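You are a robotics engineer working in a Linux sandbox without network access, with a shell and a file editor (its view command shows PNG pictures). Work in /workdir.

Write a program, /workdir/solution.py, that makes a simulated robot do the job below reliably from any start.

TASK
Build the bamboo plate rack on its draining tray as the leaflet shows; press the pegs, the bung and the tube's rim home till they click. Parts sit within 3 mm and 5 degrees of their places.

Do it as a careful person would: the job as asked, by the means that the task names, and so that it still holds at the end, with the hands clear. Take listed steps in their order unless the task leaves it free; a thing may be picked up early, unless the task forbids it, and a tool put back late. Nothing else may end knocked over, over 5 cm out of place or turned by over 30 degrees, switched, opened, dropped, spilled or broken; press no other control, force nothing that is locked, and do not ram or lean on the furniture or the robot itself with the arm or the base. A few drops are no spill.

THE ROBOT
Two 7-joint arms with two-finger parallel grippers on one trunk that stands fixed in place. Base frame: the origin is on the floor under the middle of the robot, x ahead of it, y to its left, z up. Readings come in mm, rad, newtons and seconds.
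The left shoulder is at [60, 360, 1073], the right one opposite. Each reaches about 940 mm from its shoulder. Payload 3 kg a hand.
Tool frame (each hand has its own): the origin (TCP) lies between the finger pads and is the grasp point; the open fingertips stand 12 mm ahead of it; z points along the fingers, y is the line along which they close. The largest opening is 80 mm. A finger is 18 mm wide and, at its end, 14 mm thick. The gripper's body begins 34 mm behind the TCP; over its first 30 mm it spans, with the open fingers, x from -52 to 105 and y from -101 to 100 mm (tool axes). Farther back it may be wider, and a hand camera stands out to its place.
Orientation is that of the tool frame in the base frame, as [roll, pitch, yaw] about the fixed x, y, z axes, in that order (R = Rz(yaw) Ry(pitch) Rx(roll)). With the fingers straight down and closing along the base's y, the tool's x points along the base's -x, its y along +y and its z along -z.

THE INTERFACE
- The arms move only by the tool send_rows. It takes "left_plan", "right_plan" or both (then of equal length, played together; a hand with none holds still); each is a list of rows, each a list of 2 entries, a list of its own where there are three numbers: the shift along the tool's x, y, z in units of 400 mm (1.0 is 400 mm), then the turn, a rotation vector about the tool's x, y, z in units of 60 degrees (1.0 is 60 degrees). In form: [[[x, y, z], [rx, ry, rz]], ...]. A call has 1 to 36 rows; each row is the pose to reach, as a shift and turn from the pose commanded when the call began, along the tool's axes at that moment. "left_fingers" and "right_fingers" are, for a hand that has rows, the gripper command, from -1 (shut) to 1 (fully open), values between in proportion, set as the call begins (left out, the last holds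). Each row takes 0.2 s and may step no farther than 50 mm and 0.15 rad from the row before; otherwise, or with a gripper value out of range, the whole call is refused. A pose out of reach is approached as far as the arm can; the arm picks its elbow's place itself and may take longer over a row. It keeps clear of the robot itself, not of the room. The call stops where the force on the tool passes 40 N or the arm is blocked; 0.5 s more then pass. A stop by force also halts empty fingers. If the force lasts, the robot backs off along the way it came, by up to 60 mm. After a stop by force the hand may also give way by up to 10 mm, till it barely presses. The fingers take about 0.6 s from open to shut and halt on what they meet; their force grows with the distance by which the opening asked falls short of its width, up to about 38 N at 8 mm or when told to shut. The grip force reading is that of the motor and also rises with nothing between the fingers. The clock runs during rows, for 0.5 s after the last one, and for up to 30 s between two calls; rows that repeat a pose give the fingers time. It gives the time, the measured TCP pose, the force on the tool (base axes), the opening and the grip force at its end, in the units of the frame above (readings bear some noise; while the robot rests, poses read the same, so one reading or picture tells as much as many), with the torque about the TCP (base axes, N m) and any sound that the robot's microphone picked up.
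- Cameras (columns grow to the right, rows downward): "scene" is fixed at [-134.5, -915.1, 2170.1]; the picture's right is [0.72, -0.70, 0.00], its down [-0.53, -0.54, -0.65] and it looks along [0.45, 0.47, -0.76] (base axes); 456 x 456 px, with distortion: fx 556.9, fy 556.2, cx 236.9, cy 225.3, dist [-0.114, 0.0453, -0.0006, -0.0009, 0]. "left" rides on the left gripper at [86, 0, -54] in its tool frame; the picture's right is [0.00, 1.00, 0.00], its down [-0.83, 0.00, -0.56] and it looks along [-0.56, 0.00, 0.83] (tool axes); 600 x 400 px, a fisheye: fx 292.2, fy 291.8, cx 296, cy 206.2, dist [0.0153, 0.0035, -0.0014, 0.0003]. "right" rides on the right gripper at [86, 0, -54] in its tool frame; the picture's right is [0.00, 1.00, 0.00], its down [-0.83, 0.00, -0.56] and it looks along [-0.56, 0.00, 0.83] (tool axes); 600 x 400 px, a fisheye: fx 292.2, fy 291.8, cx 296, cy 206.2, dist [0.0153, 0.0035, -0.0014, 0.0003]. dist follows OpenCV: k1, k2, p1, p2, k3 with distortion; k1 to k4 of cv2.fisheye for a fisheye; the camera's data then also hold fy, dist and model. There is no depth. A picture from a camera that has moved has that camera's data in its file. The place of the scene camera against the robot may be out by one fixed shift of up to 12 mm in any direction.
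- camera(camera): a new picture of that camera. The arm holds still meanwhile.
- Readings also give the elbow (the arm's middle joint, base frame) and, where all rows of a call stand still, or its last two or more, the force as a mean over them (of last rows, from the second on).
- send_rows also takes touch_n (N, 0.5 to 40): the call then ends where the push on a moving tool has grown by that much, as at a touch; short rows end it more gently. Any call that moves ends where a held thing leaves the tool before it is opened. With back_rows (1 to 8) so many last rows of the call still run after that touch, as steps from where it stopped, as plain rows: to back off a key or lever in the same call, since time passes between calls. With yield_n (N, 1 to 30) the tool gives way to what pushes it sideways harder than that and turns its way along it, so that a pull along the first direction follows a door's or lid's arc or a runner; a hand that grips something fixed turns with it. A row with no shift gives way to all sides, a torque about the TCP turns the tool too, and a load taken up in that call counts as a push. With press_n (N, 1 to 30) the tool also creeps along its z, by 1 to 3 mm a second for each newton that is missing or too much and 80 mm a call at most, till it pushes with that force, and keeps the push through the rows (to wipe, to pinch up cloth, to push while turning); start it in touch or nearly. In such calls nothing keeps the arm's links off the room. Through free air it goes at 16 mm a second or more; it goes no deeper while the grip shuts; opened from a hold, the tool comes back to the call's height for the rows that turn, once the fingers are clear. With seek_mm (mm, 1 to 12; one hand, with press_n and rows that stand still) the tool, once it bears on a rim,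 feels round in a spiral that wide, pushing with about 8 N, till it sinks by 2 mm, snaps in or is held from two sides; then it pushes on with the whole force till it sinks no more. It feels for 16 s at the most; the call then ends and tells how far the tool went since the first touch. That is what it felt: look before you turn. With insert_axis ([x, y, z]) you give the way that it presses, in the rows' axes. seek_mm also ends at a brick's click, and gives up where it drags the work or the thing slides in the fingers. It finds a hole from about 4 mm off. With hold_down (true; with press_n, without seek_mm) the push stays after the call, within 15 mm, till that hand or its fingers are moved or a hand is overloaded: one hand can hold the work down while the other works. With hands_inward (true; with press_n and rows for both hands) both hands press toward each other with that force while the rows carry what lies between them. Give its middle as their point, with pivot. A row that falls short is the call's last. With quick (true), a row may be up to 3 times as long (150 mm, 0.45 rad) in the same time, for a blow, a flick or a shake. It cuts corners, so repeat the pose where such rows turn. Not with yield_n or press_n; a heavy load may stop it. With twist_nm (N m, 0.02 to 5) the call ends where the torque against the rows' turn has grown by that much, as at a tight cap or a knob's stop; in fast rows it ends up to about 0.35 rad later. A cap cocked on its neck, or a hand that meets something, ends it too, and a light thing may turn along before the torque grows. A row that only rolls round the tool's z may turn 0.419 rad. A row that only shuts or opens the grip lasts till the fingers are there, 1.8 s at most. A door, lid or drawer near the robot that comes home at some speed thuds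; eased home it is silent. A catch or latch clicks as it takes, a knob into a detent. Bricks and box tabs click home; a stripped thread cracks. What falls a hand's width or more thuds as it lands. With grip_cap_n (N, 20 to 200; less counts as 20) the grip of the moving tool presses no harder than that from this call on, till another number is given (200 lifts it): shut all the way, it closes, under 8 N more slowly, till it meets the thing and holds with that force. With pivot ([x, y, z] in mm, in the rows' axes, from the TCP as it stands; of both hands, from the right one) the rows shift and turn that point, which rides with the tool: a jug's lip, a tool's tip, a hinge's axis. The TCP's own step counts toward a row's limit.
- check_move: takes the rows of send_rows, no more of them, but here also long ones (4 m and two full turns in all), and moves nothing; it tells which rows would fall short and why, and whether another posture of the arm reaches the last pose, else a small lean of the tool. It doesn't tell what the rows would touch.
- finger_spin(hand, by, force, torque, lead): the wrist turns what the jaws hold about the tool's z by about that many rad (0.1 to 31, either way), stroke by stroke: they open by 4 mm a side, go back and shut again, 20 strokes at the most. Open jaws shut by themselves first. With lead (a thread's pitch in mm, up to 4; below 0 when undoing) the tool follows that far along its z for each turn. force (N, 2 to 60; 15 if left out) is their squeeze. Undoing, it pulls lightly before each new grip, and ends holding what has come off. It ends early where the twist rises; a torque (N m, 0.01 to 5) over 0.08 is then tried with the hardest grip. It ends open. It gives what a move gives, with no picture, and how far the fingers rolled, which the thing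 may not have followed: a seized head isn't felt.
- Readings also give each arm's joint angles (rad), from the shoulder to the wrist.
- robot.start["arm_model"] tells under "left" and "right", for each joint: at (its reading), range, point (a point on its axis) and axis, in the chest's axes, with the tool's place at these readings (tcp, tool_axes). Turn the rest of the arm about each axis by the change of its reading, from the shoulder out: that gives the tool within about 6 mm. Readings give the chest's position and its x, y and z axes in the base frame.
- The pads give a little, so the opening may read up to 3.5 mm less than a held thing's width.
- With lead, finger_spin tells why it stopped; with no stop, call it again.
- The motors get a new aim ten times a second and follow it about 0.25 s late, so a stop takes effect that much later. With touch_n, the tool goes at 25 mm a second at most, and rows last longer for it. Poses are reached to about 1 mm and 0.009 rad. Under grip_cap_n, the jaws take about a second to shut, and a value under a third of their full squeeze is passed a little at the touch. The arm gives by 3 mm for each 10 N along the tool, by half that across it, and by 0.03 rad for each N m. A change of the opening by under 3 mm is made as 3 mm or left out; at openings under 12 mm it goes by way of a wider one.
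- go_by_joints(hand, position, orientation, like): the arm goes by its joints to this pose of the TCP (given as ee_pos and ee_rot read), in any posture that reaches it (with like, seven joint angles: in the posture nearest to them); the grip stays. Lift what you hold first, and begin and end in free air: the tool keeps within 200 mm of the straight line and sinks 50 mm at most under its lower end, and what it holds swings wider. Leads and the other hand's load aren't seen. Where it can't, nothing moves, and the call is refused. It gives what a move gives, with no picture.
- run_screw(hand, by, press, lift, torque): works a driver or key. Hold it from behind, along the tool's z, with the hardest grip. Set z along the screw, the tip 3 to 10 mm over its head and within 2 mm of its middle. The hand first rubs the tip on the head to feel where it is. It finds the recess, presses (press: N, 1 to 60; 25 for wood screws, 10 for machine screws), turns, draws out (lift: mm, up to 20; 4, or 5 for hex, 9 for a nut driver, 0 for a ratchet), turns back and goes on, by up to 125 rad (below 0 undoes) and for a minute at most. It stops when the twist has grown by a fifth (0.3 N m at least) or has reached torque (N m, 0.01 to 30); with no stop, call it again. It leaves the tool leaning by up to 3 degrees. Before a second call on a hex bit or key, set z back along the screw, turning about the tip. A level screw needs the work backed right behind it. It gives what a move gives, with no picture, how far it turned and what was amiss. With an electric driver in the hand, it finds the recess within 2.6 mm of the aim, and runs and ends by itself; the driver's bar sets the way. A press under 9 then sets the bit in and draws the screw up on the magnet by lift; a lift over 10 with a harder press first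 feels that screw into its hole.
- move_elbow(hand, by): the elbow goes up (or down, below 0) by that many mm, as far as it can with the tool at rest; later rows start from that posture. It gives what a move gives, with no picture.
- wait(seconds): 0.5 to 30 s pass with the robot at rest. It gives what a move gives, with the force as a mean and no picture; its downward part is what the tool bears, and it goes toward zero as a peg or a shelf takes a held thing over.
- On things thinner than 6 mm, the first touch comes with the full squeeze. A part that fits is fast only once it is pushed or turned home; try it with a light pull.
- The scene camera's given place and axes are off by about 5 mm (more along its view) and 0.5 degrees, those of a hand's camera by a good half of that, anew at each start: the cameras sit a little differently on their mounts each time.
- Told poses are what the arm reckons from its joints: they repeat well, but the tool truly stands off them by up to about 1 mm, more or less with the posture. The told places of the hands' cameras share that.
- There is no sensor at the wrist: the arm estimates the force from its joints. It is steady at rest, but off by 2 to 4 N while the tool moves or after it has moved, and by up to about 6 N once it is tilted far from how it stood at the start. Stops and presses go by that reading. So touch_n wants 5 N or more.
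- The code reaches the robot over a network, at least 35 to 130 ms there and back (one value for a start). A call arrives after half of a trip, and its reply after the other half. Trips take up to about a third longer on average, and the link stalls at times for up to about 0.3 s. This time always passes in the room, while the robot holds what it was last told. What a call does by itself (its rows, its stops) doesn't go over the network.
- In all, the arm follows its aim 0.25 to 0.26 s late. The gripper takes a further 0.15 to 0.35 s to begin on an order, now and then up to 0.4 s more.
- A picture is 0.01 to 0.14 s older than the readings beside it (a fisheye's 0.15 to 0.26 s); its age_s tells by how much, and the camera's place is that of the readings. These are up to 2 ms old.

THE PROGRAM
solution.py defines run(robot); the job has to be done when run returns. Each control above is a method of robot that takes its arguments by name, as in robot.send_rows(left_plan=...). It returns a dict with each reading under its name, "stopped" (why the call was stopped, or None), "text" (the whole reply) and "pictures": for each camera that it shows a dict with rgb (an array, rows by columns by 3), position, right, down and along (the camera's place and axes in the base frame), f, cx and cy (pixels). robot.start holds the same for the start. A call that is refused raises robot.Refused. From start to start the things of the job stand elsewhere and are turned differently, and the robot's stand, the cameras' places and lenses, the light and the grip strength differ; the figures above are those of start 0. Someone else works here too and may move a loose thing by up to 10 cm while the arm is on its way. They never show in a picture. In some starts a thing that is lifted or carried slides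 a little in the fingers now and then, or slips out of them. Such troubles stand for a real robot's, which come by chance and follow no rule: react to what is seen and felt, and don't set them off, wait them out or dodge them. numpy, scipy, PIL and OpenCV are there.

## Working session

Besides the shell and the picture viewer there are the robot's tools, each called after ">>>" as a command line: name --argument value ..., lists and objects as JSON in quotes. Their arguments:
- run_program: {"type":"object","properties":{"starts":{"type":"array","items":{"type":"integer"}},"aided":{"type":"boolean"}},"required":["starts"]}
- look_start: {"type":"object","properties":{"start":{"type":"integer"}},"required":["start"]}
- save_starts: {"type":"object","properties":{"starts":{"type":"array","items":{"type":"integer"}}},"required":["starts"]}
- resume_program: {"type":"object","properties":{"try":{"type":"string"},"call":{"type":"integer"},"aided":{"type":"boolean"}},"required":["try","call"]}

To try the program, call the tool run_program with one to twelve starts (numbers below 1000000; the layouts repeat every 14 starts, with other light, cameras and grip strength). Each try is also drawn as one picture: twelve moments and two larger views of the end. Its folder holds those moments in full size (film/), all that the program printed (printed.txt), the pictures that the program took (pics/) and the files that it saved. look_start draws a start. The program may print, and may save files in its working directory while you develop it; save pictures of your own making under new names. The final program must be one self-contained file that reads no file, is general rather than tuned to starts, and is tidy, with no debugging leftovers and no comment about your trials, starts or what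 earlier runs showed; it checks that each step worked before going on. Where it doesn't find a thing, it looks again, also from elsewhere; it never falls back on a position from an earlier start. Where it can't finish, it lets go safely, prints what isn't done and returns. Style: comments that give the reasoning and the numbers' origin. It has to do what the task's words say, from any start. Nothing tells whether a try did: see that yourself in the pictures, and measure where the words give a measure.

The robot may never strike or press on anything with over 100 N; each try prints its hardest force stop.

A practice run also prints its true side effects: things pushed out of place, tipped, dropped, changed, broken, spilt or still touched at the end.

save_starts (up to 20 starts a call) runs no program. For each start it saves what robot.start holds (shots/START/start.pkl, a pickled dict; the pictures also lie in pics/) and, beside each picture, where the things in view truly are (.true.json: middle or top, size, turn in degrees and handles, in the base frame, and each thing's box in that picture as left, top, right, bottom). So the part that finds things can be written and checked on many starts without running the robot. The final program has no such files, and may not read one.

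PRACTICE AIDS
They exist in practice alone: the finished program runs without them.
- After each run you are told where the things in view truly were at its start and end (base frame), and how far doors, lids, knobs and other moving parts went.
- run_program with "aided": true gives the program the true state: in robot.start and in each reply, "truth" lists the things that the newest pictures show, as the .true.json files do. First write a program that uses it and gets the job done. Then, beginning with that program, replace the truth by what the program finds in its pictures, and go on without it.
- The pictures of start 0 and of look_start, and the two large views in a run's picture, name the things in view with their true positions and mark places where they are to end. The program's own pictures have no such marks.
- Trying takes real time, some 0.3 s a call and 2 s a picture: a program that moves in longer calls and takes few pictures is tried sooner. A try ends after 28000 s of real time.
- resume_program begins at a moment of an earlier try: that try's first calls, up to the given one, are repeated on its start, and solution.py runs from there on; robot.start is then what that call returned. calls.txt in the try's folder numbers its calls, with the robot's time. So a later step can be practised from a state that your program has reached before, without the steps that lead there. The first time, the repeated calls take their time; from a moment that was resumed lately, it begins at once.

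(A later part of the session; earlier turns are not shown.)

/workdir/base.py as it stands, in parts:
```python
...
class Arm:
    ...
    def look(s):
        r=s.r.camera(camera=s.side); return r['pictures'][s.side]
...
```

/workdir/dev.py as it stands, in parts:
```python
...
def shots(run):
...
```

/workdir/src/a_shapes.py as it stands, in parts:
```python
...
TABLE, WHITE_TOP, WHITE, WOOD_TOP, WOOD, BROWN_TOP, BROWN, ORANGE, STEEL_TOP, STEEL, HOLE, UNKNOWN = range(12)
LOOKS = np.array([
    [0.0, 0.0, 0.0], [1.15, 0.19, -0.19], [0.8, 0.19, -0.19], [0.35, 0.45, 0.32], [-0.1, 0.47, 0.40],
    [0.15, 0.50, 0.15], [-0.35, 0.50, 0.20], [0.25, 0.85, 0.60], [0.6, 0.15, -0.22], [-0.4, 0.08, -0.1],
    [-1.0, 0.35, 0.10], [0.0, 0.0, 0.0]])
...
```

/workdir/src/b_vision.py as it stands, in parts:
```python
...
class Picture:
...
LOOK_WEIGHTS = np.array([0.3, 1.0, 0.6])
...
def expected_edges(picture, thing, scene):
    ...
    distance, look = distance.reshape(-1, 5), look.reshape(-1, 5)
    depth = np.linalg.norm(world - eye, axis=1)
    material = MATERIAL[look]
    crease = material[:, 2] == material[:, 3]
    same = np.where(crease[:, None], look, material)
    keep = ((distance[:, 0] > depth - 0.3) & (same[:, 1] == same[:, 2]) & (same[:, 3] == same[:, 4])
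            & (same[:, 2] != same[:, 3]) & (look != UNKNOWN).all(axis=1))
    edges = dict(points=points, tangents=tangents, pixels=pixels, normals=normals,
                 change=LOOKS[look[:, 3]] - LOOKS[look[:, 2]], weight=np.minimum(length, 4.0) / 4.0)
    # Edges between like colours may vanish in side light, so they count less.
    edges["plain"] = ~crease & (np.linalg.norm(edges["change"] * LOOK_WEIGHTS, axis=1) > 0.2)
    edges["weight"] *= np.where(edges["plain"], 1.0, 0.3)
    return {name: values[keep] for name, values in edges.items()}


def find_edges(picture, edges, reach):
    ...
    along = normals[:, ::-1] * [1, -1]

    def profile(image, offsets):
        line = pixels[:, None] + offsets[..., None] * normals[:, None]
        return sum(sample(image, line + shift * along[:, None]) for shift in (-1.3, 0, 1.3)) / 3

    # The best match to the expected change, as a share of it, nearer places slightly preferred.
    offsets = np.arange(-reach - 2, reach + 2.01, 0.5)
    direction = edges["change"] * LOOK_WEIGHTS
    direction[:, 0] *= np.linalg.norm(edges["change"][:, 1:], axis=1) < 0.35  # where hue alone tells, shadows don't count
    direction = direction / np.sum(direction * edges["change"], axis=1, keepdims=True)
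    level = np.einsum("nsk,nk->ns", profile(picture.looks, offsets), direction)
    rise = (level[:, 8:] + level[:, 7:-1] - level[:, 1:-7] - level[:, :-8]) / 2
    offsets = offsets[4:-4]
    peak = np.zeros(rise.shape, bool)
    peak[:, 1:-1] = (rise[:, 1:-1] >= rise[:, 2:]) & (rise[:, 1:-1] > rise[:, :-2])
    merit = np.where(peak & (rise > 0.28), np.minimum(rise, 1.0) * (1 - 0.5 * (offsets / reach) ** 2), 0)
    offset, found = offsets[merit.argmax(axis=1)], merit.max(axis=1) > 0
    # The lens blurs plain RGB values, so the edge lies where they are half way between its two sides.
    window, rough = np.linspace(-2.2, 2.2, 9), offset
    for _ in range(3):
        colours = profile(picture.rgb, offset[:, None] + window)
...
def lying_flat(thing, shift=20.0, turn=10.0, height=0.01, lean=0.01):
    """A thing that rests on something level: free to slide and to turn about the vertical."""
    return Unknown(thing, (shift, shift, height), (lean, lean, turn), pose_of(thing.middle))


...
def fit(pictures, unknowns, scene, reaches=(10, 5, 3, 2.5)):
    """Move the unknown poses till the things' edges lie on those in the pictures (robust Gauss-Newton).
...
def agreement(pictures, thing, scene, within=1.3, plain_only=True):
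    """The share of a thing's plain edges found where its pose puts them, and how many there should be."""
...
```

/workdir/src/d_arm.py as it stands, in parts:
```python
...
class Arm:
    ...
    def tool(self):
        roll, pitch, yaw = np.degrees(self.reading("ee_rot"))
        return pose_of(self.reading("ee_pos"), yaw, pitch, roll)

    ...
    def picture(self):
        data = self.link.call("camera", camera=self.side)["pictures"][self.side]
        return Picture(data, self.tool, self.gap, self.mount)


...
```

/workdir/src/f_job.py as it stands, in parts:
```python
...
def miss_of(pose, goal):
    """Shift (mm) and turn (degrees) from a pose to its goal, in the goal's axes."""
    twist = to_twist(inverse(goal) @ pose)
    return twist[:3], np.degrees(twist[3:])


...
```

View /workdir/tmp/a.png

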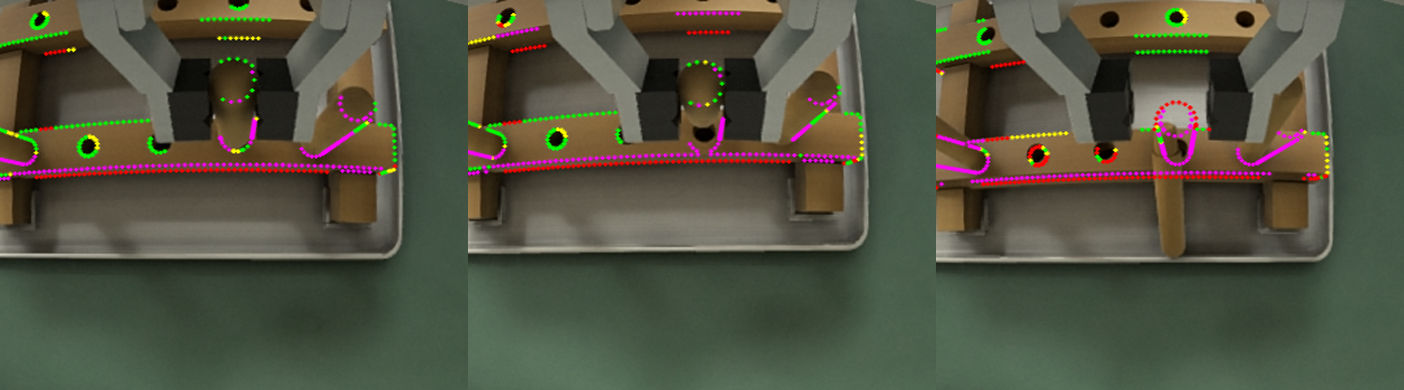

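```bash
cd /workdir && cat > tmp/corpus.py <<'E'
from dev import *
import collections
def corpus(runs):
    for r in runs:
        for f in sorted(glob.glob(f'/workdir/runs/{r}*/shots.pkl')):
            name=f.split('/')[-2]
            for p in shots(name): p.run=name; yield p
if __name__=='__main__':
    out=collections.defaultdict(list)
    for p in corpus(['022_start3','023_start0','023_start4','024_start7','024_start9','024_start11']):
        if p.what=='refit':
            ts=[t for t in p.scene if t.kind==p.kind and t.parent is None]
            t=min(ts,key=lambda t:np.linalg.norm(t.middle-p.tool[:3,3]))
            if p.kind in('tray','sieve','rim'):
                out[p.kind].append(agreement([p],t,p.scene,2.0)[0])
    for k,v in out.items(): print(k,len(v),np.round(np.percentile(v,[0,2,10,25,50]),2))
    P={p.number:p for p in shots('024_start7')}
    p=P[56]; tr=p.scene[0]; print('false',agreement([p],tr,p.scene,2.0)); tr.pose=P[45].scene[0].pose
    fit([p],[lying_flat(tr,.7,.5)],p.scene,(9,5,3)); print('true',agreement([p],tr,p.scene,2.0),miss_of(tr.pose,P[45].scene[0].pose))
E
./py tmp/corpus.py; python3 - <<'E'
p='/workdir/src/b_vision.py'; s=open(p).read()
s=s.replace('''                 change=LOOKS[look[:, 3]] - LOOKS[look[:, 2]], weight=np.minimum(length, 4.0) / 4.0)
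''','''                 change=LOOKS[look[:, 3]] - LOOKS[look[:, 2]], weight=np.minimum(length, 4.0) / 4.0,
                 on_green=(look[:, 2:4] == TABLE).any(axis=1))
''')
i=s.index("    direction = edges[\"change\"] * LOOK_WEIGHTS"); j=s.index("    offsets = offsets[4:-4]")
s=s[:i]+'''    looks = profile(picture.looks, offsets)
    steps = (looks[:, 8:] + looks[:, 7:-1] - looks[:, 1:-7] - looks[:, :-8]) / 2
    matched = steps * (edges["change"] * LOOK_WEIGHTS)[:, None]
    expected = (edges["change"] ** 2 * LOOK_WEIGHTS)[:, None]
    rise = matched.sum(axis=2) / expected.sum(axis=2)
    hue = matched[..., 1:].sum(axis=2) / (expected[..., 1:].sum(axis=2) + 1e-9)
    # Where hue alone tells, shadows don't count; and no shadow on white can pass for the table's green.
    rise = np.where(edges["on_green"][:, None], np.minimum(2 * hue, (hue + rise) / 2), rise)
    rise = np.where(np.linalg.norm(edges["change"][:, None, 1:], axis=2) > 0.35, hue, rise)
'''+s[j:]
open(p,'w').write(s)
E
./py tmp/corpus.py
```

```text
tray 178 [0.4  0.56 0.86 0.93 0.97]
sieve 3 [1. 1. 1. 1. 1.]
rim 2 [1. 1. 1. 1. 1.]
false (np.float64(1.0), np.float64(45.93637768557876))
true (np.float64(0.5285912420574393), np.float64(43.36480704843124)) (array([ 0.39, -1.79,  0.  ]), array([-0.  ,  0.  ,  0.91]))
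tray 178 [0.   0.44 0.85 0.94 0.97]
sieve 3 [1. 1. 1. 1. 1.]
rim 2 [0.98 0.98 0.99 0.99 0.99]
false (np.float64(0.021769239334557704), np.float64(45.93637768557876))
true (np.float64(0.6437059677131164), np.float64(45.613903343461374)) (array([ 0.43, -2.36,  0.  ]), array([-0. ,  0. ,  0.9]))
```

```bash
cd /workdir && ls && wc -l src/*.py && cat mk.sh && cat src/a_shapes.py
```

```text
__pycache__
base.py
dev.py
geo.py
lg
mk.sh
pics
py
runs
shots
solution.py
src
start0
tmp
truth.py
v.py
  340 src/a_shapes.py
  253 src/b_vision.py
  162 src/c_search.py
  172 src/d_arm.py
  176 src/e_plan.py
  377 src/f_job.py
 1480 total
#!/bin/sh
# build solution.py from the sources, plus an optional trial tail
cd /workdir; cat src/*.py > solution.py; for f in "$@"; do cat $f >> solution.py; done; python3 -m py_compile solution.py
import itertools
from collections import namedtuple

import cv2
import numpy as np
from scipy import ndimage
from scipy.spatial.transform import Rotation

# ----------------------------------------------------------------------------
# Poses: 4 x 4 matrices, in mm; angles in degrees unless a name says otherwise.
# ----------------------------------------------------------------------------

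UP = np.array([0.0, 0.0, 1.0])


def pose_of(position=(0, 0, 0), yaw=0.0, pitch=0.0, roll=0.0):
    pose = np.eye(4)
    pose[:3, :3] = Rotation.from_euler("ZYX", [yaw, pitch, roll], degrees=True).as_matrix()
    pose[:3, 3] = position
    return pose


def inverse(pose):
    result = np.eye(4)
    result[:3, :3] = pose[:3, :3].T
    result[:3, 3] = -pose[:3, :3].T @ pose[:3, 3]
    return result


def apply(pose, points):
    return np.asarray(points, float) @ pose[:3, :3].T + pose[:3, 3]


def shifted(pose, by):
    result = pose.copy()
    result[..., :3, 3] += by
    return result


def raised(pose, by):
    return shifted(pose, by * UP)


def from_twist(twist):
    """Pose from a shift (mm) and a rotation vector (rad)."""
    pose = np.eye(4)
    pose[:3, :3] = Rotation.from_rotvec(twist[3:]).as_matrix()
    pose[:3, 3] = twist[:3]
    return pose


def to_twist(pose):
    return np.r_[pose[:3, 3], Rotation.from_matrix(pose[:3, :3]).as_rotvec()]


def yaw_of(pose):
    return np.degrees(np.arctan2(pose[1, 0], pose[0, 0]))


def lean_of(pose):
    """Angle between a pose's z and the vertical."""
    return np.degrees(np.arccos(np.clip(pose[2, 2], -1, 1)))


def wrapped(angle, period=360.0):
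    return (angle + period / 2) % period - period / 2


def unit(vectors):
    return vectors / np.maximum(np.linalg.norm(vectors, axis=-1, keepdims=True), 1e-12)


# ----------------------------------------------------------------------------
# Shapes. Each is a few boxes and upright cylinders, with its origin in the middle
# of its underside. The sizes were measured in rectified hand-camera pictures.
# ----------------------------------------------------------------------------

# How surfaces look beside the table's green: log brightness, log R/G and log G/B.
# Taking them relative to the table removes exposure and colour cast.
TABLE, WHITE_TOP, WHITE, WOOD_TOP, WOOD, BROWN_TOP, BROWN, ORANGE, STEEL_TOP, STEEL, HOLE, UNKNOWN = range(12)
LOOKS = np.array([
    [0.0, 0.0, 0.0], [1.15, 0.19, -0.19], [0.8, 0.19, -0.19], [0.35, 0.45, 0.32], [-0.1, 0.47, 0.40],
    [0.15, 0.50, 0.15], [-0.35, 0.50, 0.20], [0.25, 0.85, 0.60], [0.6, 0.15, -0.22], [-0.4, 0.08, -0.1],
    [-1.0, 0.35, 0.10], [0.0, 0.0, 0.0]])
MATERIAL = np.array([TABLE, WHITE, WHITE, WOOD, WOOD, BROWN, BROWN, ORANGE, STEEL, STEEL, HOLE, UNKNOWN])

# half holds a box's half sizes, or a cylinder's radius, bore radius and half height.
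Solid = namedtuple("Solid", "is_round centre half top side")


def box(xs, ys, zs, top=UNKNOWN, side=UNKNOWN):
    low, high = np.sort(np.array([xs, ys, zs], float), axis=1).T
    return Solid(False, (low + high) / 2, (high - low) / 2, top, side)


def cylinder(radius, zs, top, side, at=(0, 0), bore=0.0):
    centre = np.array([at[0], at[1], (zs[0] + zs[1]) / 2])
    return Solid(True, centre, np.array([radius, bore, (zs[1] - zs[0]) / 2]), top, side)


def both(half):
    return -half, half


def spaced(length, step):
    """Evenly spaced offsets from the middle of a length, clear of its ends."""
    count = max(1, int(length / step))
    return (np.arange(count) + 0.5) * length / count - length / 2


class Shape:
    """Solids, with points along their edges to look for in pictures."""

    def __init__(self, solids, step=3.0):
        self.solids, self.step = solids, step
        points, tangents = [], []
        for solid in solids:
            if solid.is_round:
                radius, bore, height = solid.half
                for r, z in [(radius, height), (radius, -height)] + [(bore, height)] * int(bore > 0):
                    angles = spaced(2 * np.pi, min(step / r, 0.4))
                    ring = np.c_[np.cos(angles), np.sin(angles), 0 * angles]
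                    points.append(solid.centre + r * ring + z * UP)
                    tangents.append(np.cross(UP, ring))
                continue
            for axis, a, b in itertools.product(range(3), (-1, 1), (-1, 1)):
                along = np.eye(3)[axis]
                corner = np.insert([a, b], axis, 0) * solid.half
                offsets = spaced(2 * solid.half[axis], step)
                points.append(solid.centre + corner + offsets[:, None] * along)
                tangents.append(np.tile(along, (len(offsets), 1)))
        self.points, self.tangents = np.vstack(points), np.vstack(tangents)
        self.low, self.high = self.points.min(axis=0), self.points.max(axis=0)
        self.middle = (self.low + self.high) / 2
        self.radius = np.linalg.norm(self.points - self.middle, axis=1).max()

    def edges_from(self, eye):
        """The fixed edges plus the outlines of the cylinders as seen from eye."""
        points, tangents = [self.points], [self.tangents]
        for solid in self.solids:
            toward, radius = (eye - solid.centre)[:2], solid.half[0]
            distance = np.linalg.norm(toward)
            if solid.is_round and solid.half[2] > 2 and distance > 1.2 * radius:
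                heights = spaced(2 * solid.half[2], self.step)
                for sign in (-1, 1):
                    angle = np.arctan2(toward[1], toward[0]) + sign * np.arccos(radius / distance)
                    foot = solid.centre + radius * np.array([np.cos(angle), np.sin(angle), 0])
                    points.append(foot + heights[:, None] * UP)
                    tangents.append(np.tile(UP, (len(heights), 1)))
        return np.vstack(points), np.vstack(tangents)


TABLE_Z = 740.0

# The tray's x runs toward the end with the socket; the socket lies on its +y side.
TRAY_HALF = (165.0, 95.0)
TRAY_FLOOR, TRAY_WALL = 3.5, 12.0
FOOT_XS, BRACKET_TOP = (-134.0, 58.0), 9.0
RAIL_X, RAIL_YS = -38.0, (38.0, -38.0)
SOCKET_AT, SOCKET_TOP = (122.0, 34.0), 22.5
BOSS_AT, BOSS_TOP = (122.0, -52.0), 11.0
FOOT_NOTCH_FLOOR, FOOT_HEIGHT = 16.0, 24.0
RAIL_NOTCH, RAIL_HEIGHT = 6.0, 22.0
HOLE_XS = (-72.0, -36.0, 0.0, 36.0, 72.0)
TENON, PEG_HEIGHT = 11.5, 79.5
BUNG_STEM, BUNG_HEIGHT = 8.0, 20.0
SIEVE_HEIGHT, TUBE_HEIGHT = 9.0, 105.0
RIM_SKIRT, RIM_HEIGHT = 9.0, 12.0
HOLDER_HEIGHT, PEG_IN_HOLDER = 15.0, 4.0  # the second is the height of a peg's lower end
HOLDER_HOLES = [(x, y) for x in (-88.0, -44.0, 0.0, 44.0, 88.0) for y in (-22.0, 22.0)]


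def hole_at(at, radius, z):
    return cylinder(radius, (z, z + 0.02), HOLE, HOLE, at)


def tray_shape():
    (x, y), corner, wall = TRAY_HALF, 12.0, 3.0
    high = (0, TRAY_WALL)
    solids = [box(both(x - 4), both(y - 4), (0, TRAY_FLOOR), WHITE, WHITE),
              cylinder(31, (0, SOCKET_TOP), WHITE_TOP, WHITE, SOCKET_AT, bore=27.6),
              cylinder(10.7, (0, BOSS_TOP), WHITE_TOP, WHITE, BOSS_AT), hole_at(BOSS_AT, 6.15, BOSS_TOP)]
    for sign in (-1, 1):
        solids.append(box(both(x - corner), (sign * y, sign * (y - wall)), high, WHITE_TOP, WHITE))
        solids.append(box((sign * x, sign * (x - wall)), both(y - corner), high, WHITE_TOP, WHITE))
        for other in (-1, 1):
            solids.append(cylinder(corner, high, UNKNOWN, UNKNOWN, (sign * (x - corner), other * (y - corner))))
        for at in FOOT_XS:
            for xs, ys in (((-13.6, -10.8), (55, 78)), ((10.8, 13.6), (55, 78)), (both(13.6), (75.7, 78.7))):
                solids.append(box(at + np.array(xs), sign * np.array(ys), (0, BRACKET_TOP), WHITE_TOP, WHITE))
    return Shape(solids, step=4.0)


def leaflet_shape():
    """A 450 mm wide card that leans back by 42 degrees, as steps that enclose it; its x points back."""
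    return Shape([box((0.9 * z - 3, 200), both(228), (z, z + 20)) for z in range(0, 220, 20)], step=20.0)


SHAPES = {
    "tray": tray_shape(),
    "leaflet": leaflet_shape(),
    "foot": Shape([box(both(75), both(10), (0, FOOT_NOTCH_FLOOR), WOOD_TOP, WOOD)]
                  + [box(xs, both(10), (FOOT_NOTCH_FLOOR, FOOT_HEIGHT), WOOD_TOP, WOOD)
                     for xs in ((-75, -49.8), both(26.2), (49.8, 75))], step=2.5),
    "rail": Shape([box(both(113), both(11), (RAIL_NOTCH, RAIL_HEIGHT), WOOD_TOP, WOOD)]
                  + [box(xs, both(11), (0, RAIL_NOTCH), WOOD_TOP, WOOD)
                     for xs in ((-113, -107), both(85), (107, 113))]
                  + [hole_at((x, 0), 4.86, RAIL_HEIGHT) for x in HOLE_XS]),
    "peg": Shape([cylinder(4.5, (0, TENON), WOOD, WOOD), cylinder(6.5, (TENON, PEG_HEIGHT - 3), WOOD, WOOD),
                  cylinder(5.0, (PEG_HEIGHT - 3, PEG_HEIGHT - 1), WOOD_TOP, WOOD_TOP)], step=2.0),
    "bung": Shape([cylinder(5.6, (0, BUNG_STEM), ORANGE, ORANGE),
                   cylinder(10.5, (BUNG_STEM, BUNG_HEIGHT), ORANGE, ORANGE)], step=1.5),
    "sieve": Shape([cylinder(27, (0, SIEVE_HEIGHT), STEEL_TOP, STEEL)], step=2.0),
    "tube": Shape([cylinder(27, (0, TUBE_HEIGHT), WOOD_TOP, WOOD, bore=23.5)], step=2.5),
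    "rim": Shape([cylinder(29.8, (RIM_SKIRT, RIM_HEIGHT), WHITE_TOP, WHITE, bore=23),
                  cylinder(29.8, (0, RIM_SKIRT), WHITE, WHITE, bore=27.4),
                  box(both(23), both(1.6), (RIM_SKIRT, RIM_HEIGHT), WHITE_TOP, WHITE)], step=2.0),
    "holder": Shape([box(both(106), both(38), (0, HOLDER_HEIGHT), BROWN_TOP, BROWN)]
                    + [hole_at(at, 5.0, HOLDER_HEIGHT) for at in HOLDER_HOLES]),
}


class Thing:
    """A shape at a pose. One that is held, or sits in another thing, rides along with that parent."""

    def __init__(self, kind, pose, shape=None, parent=None):
        self.kind, self.shape, self.parent = kind, shape or SHAPES[kind], parent
        self.pose = pose

    @property
    def base(self):
        return np.eye(4) if self.parent is None else self.parent.pose

    @property
    def pose(self):
        return self.base @ self.local

    @pose.setter
    def pose(self, pose):
        self.local = inverse(self.base) @ pose

    @property
    def middle(self):
        return apply(self.pose, self.shape.middle)

    @property
    def points(self):
        return apply(self.pose, self.shape.points)

    def attach(self, parent):
        pose, self.parent = self.pose, parent
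        self.pose = pose

    def lineage(self):
        """The thing and the things that it rides on."""
        return [self] + (self.parent.lineage() if isinstance(self.parent, Thing) else [])


def solids_of(things):
    """All solids of these things as arrays, with the index of the thing they belong to."""
    rows = [(index, thing.pose, solid) for index, thing in enumerate(things) for solid in thing.shape.solids]
    return dict(owner=np.array([index for index, _, _ in rows]),
                axes=np.array([pose[:3, :3] for _, pose, _ in rows]),
                centre=np.array([apply(pose, solid.centre) for _, pose, solid in rows]),
                **{name: np.array([getattr(solid, name) for _, _, solid in rows])
                   for name in ("is_round", "half", "top", "side")})


def slab(start, step, half):
    """Where rays enter and leave the space between -half and half."""
    step = np.where(np.abs(step) < 1e-9, 1e-9, step)
    first, second = (-half - start) / step, (half - start) / step
    return np.minimum(first, second), np.maximum(first, second)


def pipe(start, step, radius):
    """Where rays enter and leave an endless upright cylinder."""
    a = step[..., 0] ** 2 + step[..., 1] ** 2 + 1e-12
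    b = (start[..., 0] * step[..., 0] + start[..., 1] * step[..., 1]) / a
    square = b * b - (start[..., 0] ** 2 + start[..., 1] ** 2 - radius ** 2) / a
    root = np.sqrt(np.maximum(square, 0))
    return np.where(square > 0, -b - root, np.inf), np.where(square > 0, root - b, -np.inf)


def cast(eye, rays, solids):
    """Distance and look of what each ray meets first; the table where it meets no solid."""
    distance, look = np.full(len(rays), np.inf), np.full(len(rays), TABLE)
    for index, (axes, centre, half) in enumerate(zip(solids["axes"], solids["centre"], solids["half"])):
        offset, size = centre - eye, np.linalg.norm(half)
        near = np.flatnonzero(rays @ offset > np.sqrt(max(offset @ offset - size * size, 0)) - 1e-6
                              if offset @ offset > size * size else np.ones(len(rays), bool))
        if not len(near):
            continue
        start, step = -offset @ axes, rays[near] @ axes
        cap, leave = slab(start[2], step[:, 2], half[2])
        if solids["is_round"][index]:
            wall, out = pipe(start, step, half[0])
        else:
            wall, out = slab(start[:2], step[:, :2], half[:2])
            wall, out = wall.max(axis=1), out.min(axis=1)
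        enter, leave = np.maximum(cap, wall), np.minimum(leave, out)
        if solids["is_round"][index] and half[1] > 0:
            bore_in, bore_out = pipe(start, step, half[1])
            enter = np.where((bore_in < enter) & (enter < bore_out), bore_out, enter)
        hit = (enter < leave) & (enter > 0) & (enter < distance[near])
        distance[near[hit]] = enter[hit]
        look[near[hit]] = np.where(enter[hit] == cap[hit], solids["top"][index], solids["side"][index])
    return distance, look


def distance_to(thing, points):
    """Signed distance of points from a thing's surface."""
    local = apply(inverse(thing.pose), points)
    nearest = np.full(local.shape[:-1], np.inf)
    for solid in thing.shape.solids:
        offset = np.abs(local - solid.centre)
        if solid.is_round:
            radius = np.hypot(offset[..., 0], offset[..., 1])
            across = radius - solid.half[0]
            if solid.half[1] > 0:
                across = np.maximum(across, solid.half[1] - radius)
            beyond = np.stack([across, offset[..., 2] - solid.half[2]], axis=-1)
        else:
            beyond = offset - solid.half
        distance = np.linalg.norm(np.maximum(beyond, 0), axis=-1) + np.minimum(beyond.max(axis=-1), 0)
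        nearest = np.minimum(nearest, distance)
    return nearest


def clearance(points, radii, things, enough=30.0):
    """The least room between balls (..., n, 3) and things, counted up to enough."""
    room = np.full(points.shape[:-1], enough)
    radii = np.broadcast_to(radii, room.shape)
    for thing in things:
        local = apply(inverse(thing.pose), points)
        beyond = np.maximum(thing.shape.low - local, local - thing.shape.high).max(axis=-1)
        near = beyond - radii < room.min(axis=-1, keepdims=True)
        if near.any():
            room[near] = np.minimum(room[near], distance_to(thing, points[near]) - radii[near])
    return room.min(axis=-1)
```

```bash
cd /workdir && cat src/b_vision.py
```

```text
# ----------------------------------------------------------------------------
# Pictures, and fitting shapes to the edges in them.
# ----------------------------------------------------------------------------


def finger_shape(gap):
    """What the hand hides from its own camera, in the tool frame, a little oversize."""
    solids = [box(both(24), both(104), (-120, -32))]
    for sign in (-1, 1):
        inner = gap / 2
        solids.append(box(both(10.5), (sign * (inner - 0.5), sign * (inner + 15.5)), (-12, 13)))
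        solids.append(box(both(11), (sign * (inner + 5), sign * (inner + 22)), (-22, -4)))
        solids.append(box(both(12), (sign * (inner + 3), sign * (inner + 29)), (-36, -16)))
    return Shape(solids, step=50.0)


class Mount:
    """A small error in where a hand camera is said to sit, in the camera's axes."""

    def __init__(self):
        self.base, self.local = np.eye(4), np.eye(4)


class Picture:
    """A hand-camera picture, with the tool pose and finger gap it was taken at."""

    def __init__(self, data, tool, gap, mount):
        self.rgb = np.asarray(data["rgb"], np.float32)
        self.focal = np.array([data["f"], data["fy"]])
        self.centre = np.array([data["cx"], data["cy"]])
        self.lens = np.asarray(data["dist"], float)
        self.told = np.eye(4)
        self.told[:3, :3] = Rotation.from_matrix(np.array([data["right"], data["down"], data["along"]]).T).as_matrix()
        self.told[:3, 3] = data["position"]
        self.tool, self.mount = tool, mount
        self.sway = Mount()  # the arm's own error in this posture
        self.hand = Thing("hand", tool, finger_shape(gap))
        self.masks = None
        # The 4 keeps the logarithm quiet in the darkest pixels.
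        red, green, blue = np.log(cv2.GaussianBlur(self.rgb, (0, 0), 0.7) + 4).transpose(2, 0, 1)
        self.looks = np.dstack([(red + green + blue) / 3, red - green, green - blue])

    @property
    def pose(self):
        return self.told @ self.mount.local @ self.sway.local

    @property
    def eye(self):
        return self.pose[:3, 3]

    def spread(self, angle):
        k, square = self.lens, angle * angle
        return 1 + square * (k[0] + square * (k[1] + square * (k[2] + square * k[3])))

    def project(self, points):
        local = apply(inverse(self.pose), points)
        across = np.maximum(np.hypot(local[..., 0], local[..., 1]), 1e-9)
        angle = np.minimum(np.arctan2(across, local[..., 2]), 1.6)
        return local[..., :2] * (angle * self.spread(angle) / across)[..., None] * self.focal + self.centre

    def rays(self, pixels):
        flat = (pixels - self.centre) / self.focal
        bent = np.maximum(np.linalg.norm(flat, axis=-1), 1e-9)
        angle = bent
        for _ in range(5):
            angle = bent / self.spread(angle)
        local = np.concatenate([flat * (np.sin(angle) / bent)[..., None], np.cos(angle)[..., None]], axis=-1)
        return local @ self.pose[:3, :3].T

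    def shows(self, pixels, margin=3):
        """Inside the frame and the lens's image circle, which ends 1.05 rad off the axis."""
        height, width = self.rgb.shape[:2]
        return ((pixels[..., 0] > margin) & (pixels[..., 0] < width - 1 - margin)
                & (pixels[..., 1] > margin) & (pixels[..., 1] < height - 1 - margin)
                & (np.linalg.norm((pixels - self.centre) / self.focal, axis=-1) < 1.03))


def sample(image, pixels):
    """Image values at an array of pixels (rows by columns by 2)."""
    pixels = np.asarray(pixels, np.float32)
    return cv2.remap(image, pixels[..., 0], pixels[..., 1], cv2.INTER_LINEAR, borderMode=cv2.BORDER_REPLICATE)


# Shading changes brightness much more than hue, so brightness counts least in telling surfaces apart.
LOOK_WEIGHTS = np.array([0.3, 1.0, 0.6])


def in_line(eye, first, second):
    """Whether the balls round two things overlap as seen from eye."""
    offsets = [thing.middle - eye for thing in (first, second)]
    sizes = [thing.shape.radius / np.linalg.norm(offset) for thing, offset in zip((first, second), offsets)]
    between = np.arccos(np.clip(unit(offsets[0]) @ unit(offsets[1]), -1, 1))
    return max(sizes) >= 1 or between < np.arcsin(sizes).sum() + 0.02


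def expected_edges(picture, thing, scene):
    """The thing's edge points that the picture should show, and the change of look across each."""
    eye = picture.eye
    points, tangents = thing.shape.edges_from(apply(inverse(thing.pose), eye))
    world = apply(thing.pose, points)
    pixels = picture.project(world)
    along = picture.project(world + 0.1 * tangents @ thing.pose[:3, :3].T) - pixels
    length = np.linalg.norm(along, axis=1) / 0.1 * thing.shape.step  # pixels that a point stands for
    keep = picture.shows(pixels) & (length > 0.4)
    points, tangents, world, pixels, length = (a[keep] for a in (points, tangents, world, pixels, length))
    normals = unit(along[keep])[:, ::-1] * [1, -1]
    # An edge is usable where the same two surfaces lie 0.5 and 2.5 px to either side of it.
    offsets = np.array([0, -2.5, -0.5, 0.5, 2.5])
    rays = picture.rays(pixels[:, None] + offsets[:, None] * normals[:, None])
    others = [other for other in scene if other is not thing and in_line(eye, thing, other)]
    distance, look = cast(eye, rays.reshape(-1, 3), solids_of([thing, picture.hand] + others))
    distance, look = distance.reshape(-1, 5), look.reshape(-1, 5)
    depth = np.linalg.norm(world - eye, axis=1)
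    material = MATERIAL[look]
    crease = material[:, 2] == material[:, 3]
    same = np.where(crease[:, None], look, material)
    keep = ((distance[:, 0] > depth - 0.3) & (same[:, 1] == same[:, 2]) & (same[:, 3] == same[:, 4])
            & (same[:, 2] != same[:, 3]) & (look != UNKNOWN).all(axis=1))
    edges = dict(points=points, tangents=tangents, pixels=pixels, normals=normals,
                 change=LOOKS[look[:, 3]] - LOOKS[look[:, 2]], weight=np.minimum(length, 4.0) / 4.0,
                 on_green=(look[:, 2:4] == TABLE).any(axis=1))
    # Edges between like colours may vanish in side light, so they count less.
    edges["plain"] = ~crease & (np.linalg.norm(edges["change"] * LOOK_WEIGHTS, axis=1) > 0.2)
    edges["weight"] *= np.where(edges["plain"], 1.0, 0.3)
    return {name: values[keep] for name, values in edges.items()}


def find_edges(picture, edges, reach):
    """Search up to reach pixels across each expected edge; adds its offset and whether it was found."""
    pixels, normals = edges["pixels"], edges["normals"]
    if not len(pixels):
        return dict(edges, offset=np.zeros(0), found=np.zeros(0, bool))
    along = normals[:, ::-1] * [1, -1]

    def profile(image, offsets):
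        line = pixels[:, None] + offsets[..., None] * normals[:, None]
        return sum(sample(image, line + shift * along[:, None]) for shift in (-1.3, 0, 1.3)) / 3

    # The best match to the expected change, as a share of it, nearer places slightly preferred.
    offsets = np.arange(-reach - 2, reach + 2.01, 0.5)
    looks = profile(picture.looks, offsets)
    steps = (looks[:, 8:] + looks[:, 7:-1] - looks[:, 1:-7] - looks[:, :-8]) / 2
    matched = steps * (edges["change"] * LOOK_WEIGHTS)[:, None]
    expected = (edges["change"] ** 2 * LOOK_WEIGHTS)[:, None]
    rise = matched.sum(axis=2) / expected.sum(axis=2)
    hue = matched[..., 1:].sum(axis=2) / (expected[..., 1:].sum(axis=2) + 1e-9)
    # Where hue alone tells, shadows don't count; and no shadow on white can pass for the table's green.
    rise = np.where(edges["on_green"][:, None], np.minimum(2 * hue, (hue + rise) / 2), rise)
    rise = np.where(np.linalg.norm(edges["change"][:, None, 1:], axis=2) > 0.35, hue, rise)
    offsets = offsets[4:-4]
    peak = np.zeros(rise.shape, bool)
    peak[:, 1:-1] = (rise[:, 1:-1] >= rise[:, 2:]) & (rise[:, 1:-1] > rise[:, :-2])
    merit = np.where(peak & (rise > 0.28), np.minimum(rise, 1.0) * (1 - 0.5 * (offsets / reach) ** 2), 0)
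    offset, found = offsets[merit.argmax(axis=1)], merit.max(axis=1) > 0
    # The lens blurs plain RGB values, so the edge lies where they are half way between its two sides.
    window, rough = np.linspace(-2.2, 2.2, 9), offset
    for _ in range(3):
        colours = profile(picture.rgb, offset[:, None] + window)
        step = colours[:, -1] - colours[:, 0]
        share = np.einsum("nsk,nk->ns", colours - colours[:, :1], step) / (np.sum(step * step, axis=1)[:, None] + 1e-6)
        share = np.clip(share, 0, 1)
        offset = offset + 4.4 * (0.5 - (share[:, 1:] + share[:, :-1]).mean(axis=1) / 2)
    found &= (np.abs(offset - rough) < 1.8) & picture.shows(pixels + offset[:, None] * normals)
    return dict(edges, offset=offset, found=found)


class Unknown:
    """A pose to be fitted: how far (mm, degrees) it may stray along and about the axes of frame."""

    def __init__(self, owner, shifts, turns, frame):
        self.owner, self.start = owner, owner.local.copy()
        self.frame = inverse(owner.base) @ frame
        self.sigma = np.r_[np.broadcast_to(shifts, 3), np.radians(np.broadcast_to(turns, 3))]
        self.twist = np.zeros(6)

    def move(self, step):
        self.twist += step
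        self.owner.local = self.frame @ from_twist(self.twist) @ inverse(self.frame) @ self.start

    def undo(self):
        self.move(-self.twist)

    def slopes(self, points, normals, base):
        """How the points' heights along their normals change with each of the six motions."""
        frame = base @ self.frame
        origin = apply(frame, self.twist[:3])
        return np.c_[normals @ frame[:3, :3], np.cross(points - origin, normals) @ frame[:3, :3]]


def lying_flat(thing, shift=20.0, turn=10.0, height=0.01, lean=0.01):
    """A thing that rests on something level: free to slide and to turn about the vertical."""
    return Unknown(thing, (shift, shift, height), (lean, lean, turn), pose_of(thing.middle))


def swaying(picture):
    """The camera truly stands off its told place by up to about 1 mm, with the arm's posture."""
    return Unknown(picture.sway, 0.5, 0.15, np.eye(4))


def fit(pictures, unknowns, scene, reaches=(10, 5, 3, 2.5)):
    """Move the unknown poses till the things' edges lie on those in the pictures (robust Gauss-Newton).

    The things of the scene that ride on an unknown are fitted with it; the others only hide or back them.
    """
    column = {unknown.owner: (slice(6 * i, 6 * i + 6), unknown) for i, unknown in enumerate(unknowns)}
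    scene = list(scene) + [owner for owner in column if isinstance(owner, Thing) and owner not in scene]
    things = [thing for thing in scene if any(link in column for link in thing.lineage())]
    stiffness = np.concatenate([unknown.sigma ** -2.0 for unknown in unknowns])
    for reach in reaches:
        matches = []
        for picture, thing in itertools.product(pictures, things):
            edges = find_edges(picture, expected_edges(picture, thing, scene), reach)
            # In a wide search the faint edges would only find their neighbours.
            usable = edges["found"] & (edges["plain"] | (reach <= 4))
            edges = {name: values[usable] for name, values in edges.items()}
            seen = picture.rays(edges["pixels"] + edges["offset"][:, None] * edges["normals"])
            matches.append((picture, thing, edges, seen @ picture.pose[:3, :3]))
        for scale in reach * np.array([0.6, 0.4, 0.3, 0.25]):
            matrix = np.diag(stiffness)
            vector = -stiffness * np.concatenate([unknown.twist for unknown in unknowns])
            for picture, thing, edges, seen in matches:
                # Each point has to lie in the plane through the eye and the edge that was seen.
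                camera, pose = picture.pose, thing.pose
                points = apply(pose, edges["points"])
                normals = unit(np.cross(seen @ camera[:3, :3].T, edges["tangents"] @ pose[:3, :3].T))
                normals *= picture.focal[0] / np.linalg.norm(points - camera[:3, 3], axis=1, keepdims=True)
                misses = np.sum(normals * (points - camera[:3, 3]), axis=1)
                slopes = np.zeros((len(points), len(vector)))
                movers = [(link, 1, link.base) for link in thing.lineage()]
                movers += [(picture.mount, -1, picture.told), (picture.sway, -1, picture.told @ picture.mount.local)]
                for owner, sign, base in movers:
                    if owner in column:
                        columns, unknown = column[owner]
                        slopes[:, columns] = sign * unknown.slopes(points, normals, base)
                weights = edges["weight"] / (1 + (misses / scale) ** 2) ** 2
                matrix += slopes.T @ (slopes * weights[:, None])
                vector -= slopes.T @ (weights * misses)
            step = np.linalg.solve(matrix, vector)
            for columns, unknown in column.values():
                unknown.move(step[columns])


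def agreement(pictures, thing, scene, within=1.3, plain_only=True):
    """The share of a thing's plain edges found where its pose puts them, and how many there should be."""
    hits = total = 0.0
    for picture in pictures:
        edges = find_edges(picture, expected_edges(picture, thing, scene), within + 1.5)
        weight = edges["weight"] * (edges["plain"] | (not plain_only))
        hits += np.sum(weight * (edges["found"] & (np.abs(edges["offset"]) < within)))
        total += np.sum(weight)
    return hits / max(total, 1e-6), total
```

```bash
cd /workdir && cat src/c_search.py
```

```text
# ----------------------------------------------------------------------------
# Searching: top views made from the pictures give rough places, which the edge fit then checks.
# ----------------------------------------------------------------------------

CELL = 2.0
AREA = ((440.0, 1100.0), (-760.0, 760.0))  # x and y of all that the arms could reach on the table


def ramp(values, zero, one):
    return np.clip((values - zero) / (one - zero), 0, 1)


def colour_masks(picture):
    """How much each pixel is of each colour (0 to 1), and whether it shows the scene at all."""
    if picture.masks is None:
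        rows, columns = np.indices(picture.rgb.shape[:2])[:, ::4, ::4]
        pixels = np.stack([columns, rows], axis=-1).reshape(-1, 2).astype(float)
        rays = picture.rays(pixels)
        free = picture.shows(pixels) & np.isinf(cast(picture.eye, rays, solids_of([picture.hand]))[0])
        free = ndimage.binary_erosion(free.reshape(rows.shape), border_value=1)
        # The table is the least red of what lies in the middle of the work area.
        ground = picture.eye + rays * ((TABLE_Z - picture.eye[2]) / np.minimum(rays[:, 2:], -1e-3))
        central = (np.abs(ground[:, 0] - 760) < 220) & (np.abs(ground[:, 1]) < 600)
        looks = cv2.GaussianBlur(picture.looks, (0, 0), 3)[::4, ::4][free & central.reshape(rows.shape)]
        table = np.median(looks[looks[:, 1] < np.percentile(looks[:, 1], 35)], axis=0)
        bright, red, yellow = (picture.looks - table).transpose(2, 0, 1)
        warm = ramp(red, 0.15, 0.32) * ramp(red + yellow, 0.25, 0.45)
        orange = ramp(red, 0.62, 0.8) * ramp(bright, -0.7, -0.4)
        pale = ramp(red - yellow, 0.12, 0.28) * ramp(red + yellow, 0.4, 0.25)
        picture.masks = dict(wood=warm * (1 - orange), orange=orange, grey=pale, white=pale * ramp(bright, 0.25, 0.6),
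                             green=ramp(red, 0.17, 0.09),
                             seen=cv2.resize(free.astype(np.float32), picture.rgb.shape[1::-1]))
    return picture.masks


def top_view(pictures, colour, height, area):
    """A colour's share on the level at this height, over all pictures; 0.5 where none shows it."""
    xs, ys = np.meshgrid(*(np.arange(low, high, CELL) for low, high in area), indexing="ij")
    points = np.stack([xs, ys, np.full_like(xs, TABLE_Z + height)], axis=-1)
    total, weights = np.full(xs.shape, 0.5e-4), np.full(xs.shape, 1e-4)
    for picture in pictures:
        masks, pixels = colour_masks(picture), picture.project(points)
        # Steep views count most: they show the least of a thing's sides.
        steepness = np.maximum(unit(picture.eye - points)[..., 2], 0)
        weight = (sample(masks["seen"], pixels) > 0.99) * picture.shows(pixels) * steepness ** 4
        total += weight * sample(masks[colour].astype(np.float32), pixels)
        weights += weight
    return (total / weights).astype(np.float32)


def match(view, within, around, yaw):
    """Score each place by the colour's share in the points within less that in the points around."""
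    size = int(np.ceil(np.linalg.norm(around, axis=1).max() / CELL)) + 1
    kernel, turn = np.zeros((2 * size + 1,) * 2, np.float32), pose_of(yaw=yaw)[:2, :2]
    for points, sign in ((within, 1), (around, -1)):
        cells = np.round(points @ turn.T / CELL).astype(int) + size
        np.add.at(kernel, (cells[:, 0], cells[:, 1]), sign / len(points))
    return cv2.filter2D(view, -1, kernel, borderType=cv2.BORDER_REPLICATE)


def best_places(view, within, around, yaws, area, count):
    """The best few (score, x, y, yaw), at least 16 mm apart."""
    best, best_yaw = np.full(view.shape, -np.inf), np.zeros(view.shape)
    for yaw in yaws:
        score = match(view, within, around, yaw)
        best_yaw[score > best] = yaw
        best = np.maximum(best, score)
    peaks = np.argwhere(best == ndimage.maximum_filter(best, 17))
    peaks = sorted(peaks, key=lambda cell: -best[tuple(cell)])[:count]
    return [(best[i, j], area[0][0] + i * CELL, area[1][0] + j * CELL, best_yaw[i, j]) for i, j in peaks]


def flat_grid(half_x, half_y):
    return np.stack(np.meshgrid(np.arange(-half_x, half_x + 1), np.arange(-half_y, half_y + 1)), -1).reshape(-1, 2)


def outline_points(thing):
    """Points just inside and just outside a thing's outline as seen from above."""
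    grid = flat_grid(*np.ceil([thing.shape.radius + 14] * 2))
    heights = {apply(thing.pose, solid.centre)[2].round(1) for solid in thing.shape.solids}
    distance = np.min([distance_to(thing, np.c_[grid, np.full(len(grid), z)]) for z in heights], axis=0)
    return grid[(distance < -0.9) & (distance > -14)], grid[(distance > 3) & (distance < 11)]


def find_table(pictures):
    """The outline of the table top: the rectangle round all green patches over 60 mm wide."""
    cells = np.argwhere(ndimage.binary_opening(top_view(pictures, "green", 0, AREA) > 0.6, np.ones((30, 30))))
    return cv2.boxPoints(cv2.minAreaRect(np.float32(cells * CELL + np.array(AREA)[:, 0])))


def inside(outline, points):
    """How far the outermost of the points lies inside the outline."""
    corners = cv2.convexHull(np.float32(points[:, :2]))[:, 0]
    return min(cv2.pointPolygonTest(outline, corner.tolist(), True) for corner in corners)


def find_leaflet(pictures):
    """The leaflet stands behind the work: a long white edge with green in front of it."""
    area = ((820.0, 1180.0), AREA[1])
    band = flat_grid(5, 225)
    ends = np.vstack([flat_grid(5, 8) + [8, sign * 240] for sign in (-1, 1)] * 12)
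    view = top_view(pictures, "white", 6, area)
    places = best_places(view, band + [14, 0], np.vstack([band - [8, 0], ends]), np.arange(-30, 31, 2), area, 1)
    score, x, y, yaw = places[0]
    return Thing("leaflet", pose_of((x, y, TABLE_Z), yaw)) if score > 0.35 else None


# For each kind: its colour, the height of the cut that is matched, and the angle after which that cut repeats.
SEARCH = {"tray": ("grey", 11.0, 180), "tube": ("wood", 100.0, 0), "holder": ("wood", 13.0, 180),
          "rail": ("wood", 19.0, 180), "foot": ("wood", 14.0, 180), "bung": ("orange", 16.0, 0),
          "rim": ("white", 10.5, 180), "sieve": ("grey", 7.0, 0)}


def nearest_pictures(pictures, thing, count=3):
    showing = [picture for picture in pictures for pixel in [picture.project(thing.middle)]
               if picture.shows(pixel, margin=10) and sample(colour_masks(picture)["seen"], [[pixel]]) > 0.99]
    return sorted(showing, key=lambda picture: np.linalg.norm(picture.eye - thing.middle))[:count]


def footprint(thing):
    return cv2.convexHull(np.float32(thing.points[:, :2]))


def overlaps(thing, scene, depth=3.0):
    """Whether a thing on the table would lie that deep in another one; hollow things count as filled."""
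    standing = [other for other in scene if other.points[:, 2].min() < TABLE_Z + 1]
    return (clearance(np.vstack([thing.points, thing.middle]), 0, scene) < -depth
            or any(inside(footprint(other), thing.middle[None]) > 0 for other in standing))


def search(pictures, thing, scene, table=None, candidates=6):
    """Move a thing, with what sits in it, to where the pictures show it standing on the table; tells whether they do."""
    colour, height, period = SEARCH[thing.kind]
    others = [other for other in scene if thing not in other.lineage()]
    within, around = outline_points(Thing(thing.kind, np.eye(4)))
    view = top_view(pictures, colour, height, AREA)
    if thing.kind == "tube":  # only the tube is wood both low down and this high up
        view = np.minimum(view, top_view(pictures, colour, 50.0, AREA))
    yaws = np.arange(0, max(period, 1), np.clip(150 / thing.shape.radius, 2, 6))
    before, found = thing.pose, []
    for score, x, y, yaw in best_places(view, within, around, yaws, AREA, 60):
        # The holder looks the same from both ends, so it is taken to be turned as little as possible.
        yaw = yaw_of(before) + wrapped(yaw - yaw_of(before), 180)
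        for turn in (0, 180) if thing.kind == "tray" else (0,):
            thing.pose = pose_of((x, y, TABLE_Z), yaw + turn)
            views = nearest_pictures(pictures, thing)
            if (score < 0.15 or len(found) >= candidates or not views or overlaps(thing, others)
                    or table is not None and inside(table, thing.middle[None]) < -10):
                continue
            # The cameras may not be calibrated yet, so each picture is given some play for the check.
            play = [Unknown(view.sway, 1.5, 0.4, np.eye(4)) for view in views]
            fit(views, [lying_flat(thing)] + play, scene, reaches=(12, 6, 3))
            share, total = agreement(views, thing, scene, within=1.5, plain_only=thing.kind != "tray")
            found.append((share * (total > 8), thing.pose))
            for unknown in play:
                unknown.undo()
    share, pose = max(found, key=lambda entry: entry[0], default=(0, None))
    note("search", thing.kind, [entry[0] for entry in found])
    thing.pose = pose if share > 0.45 else before
    return share > 0.45
```

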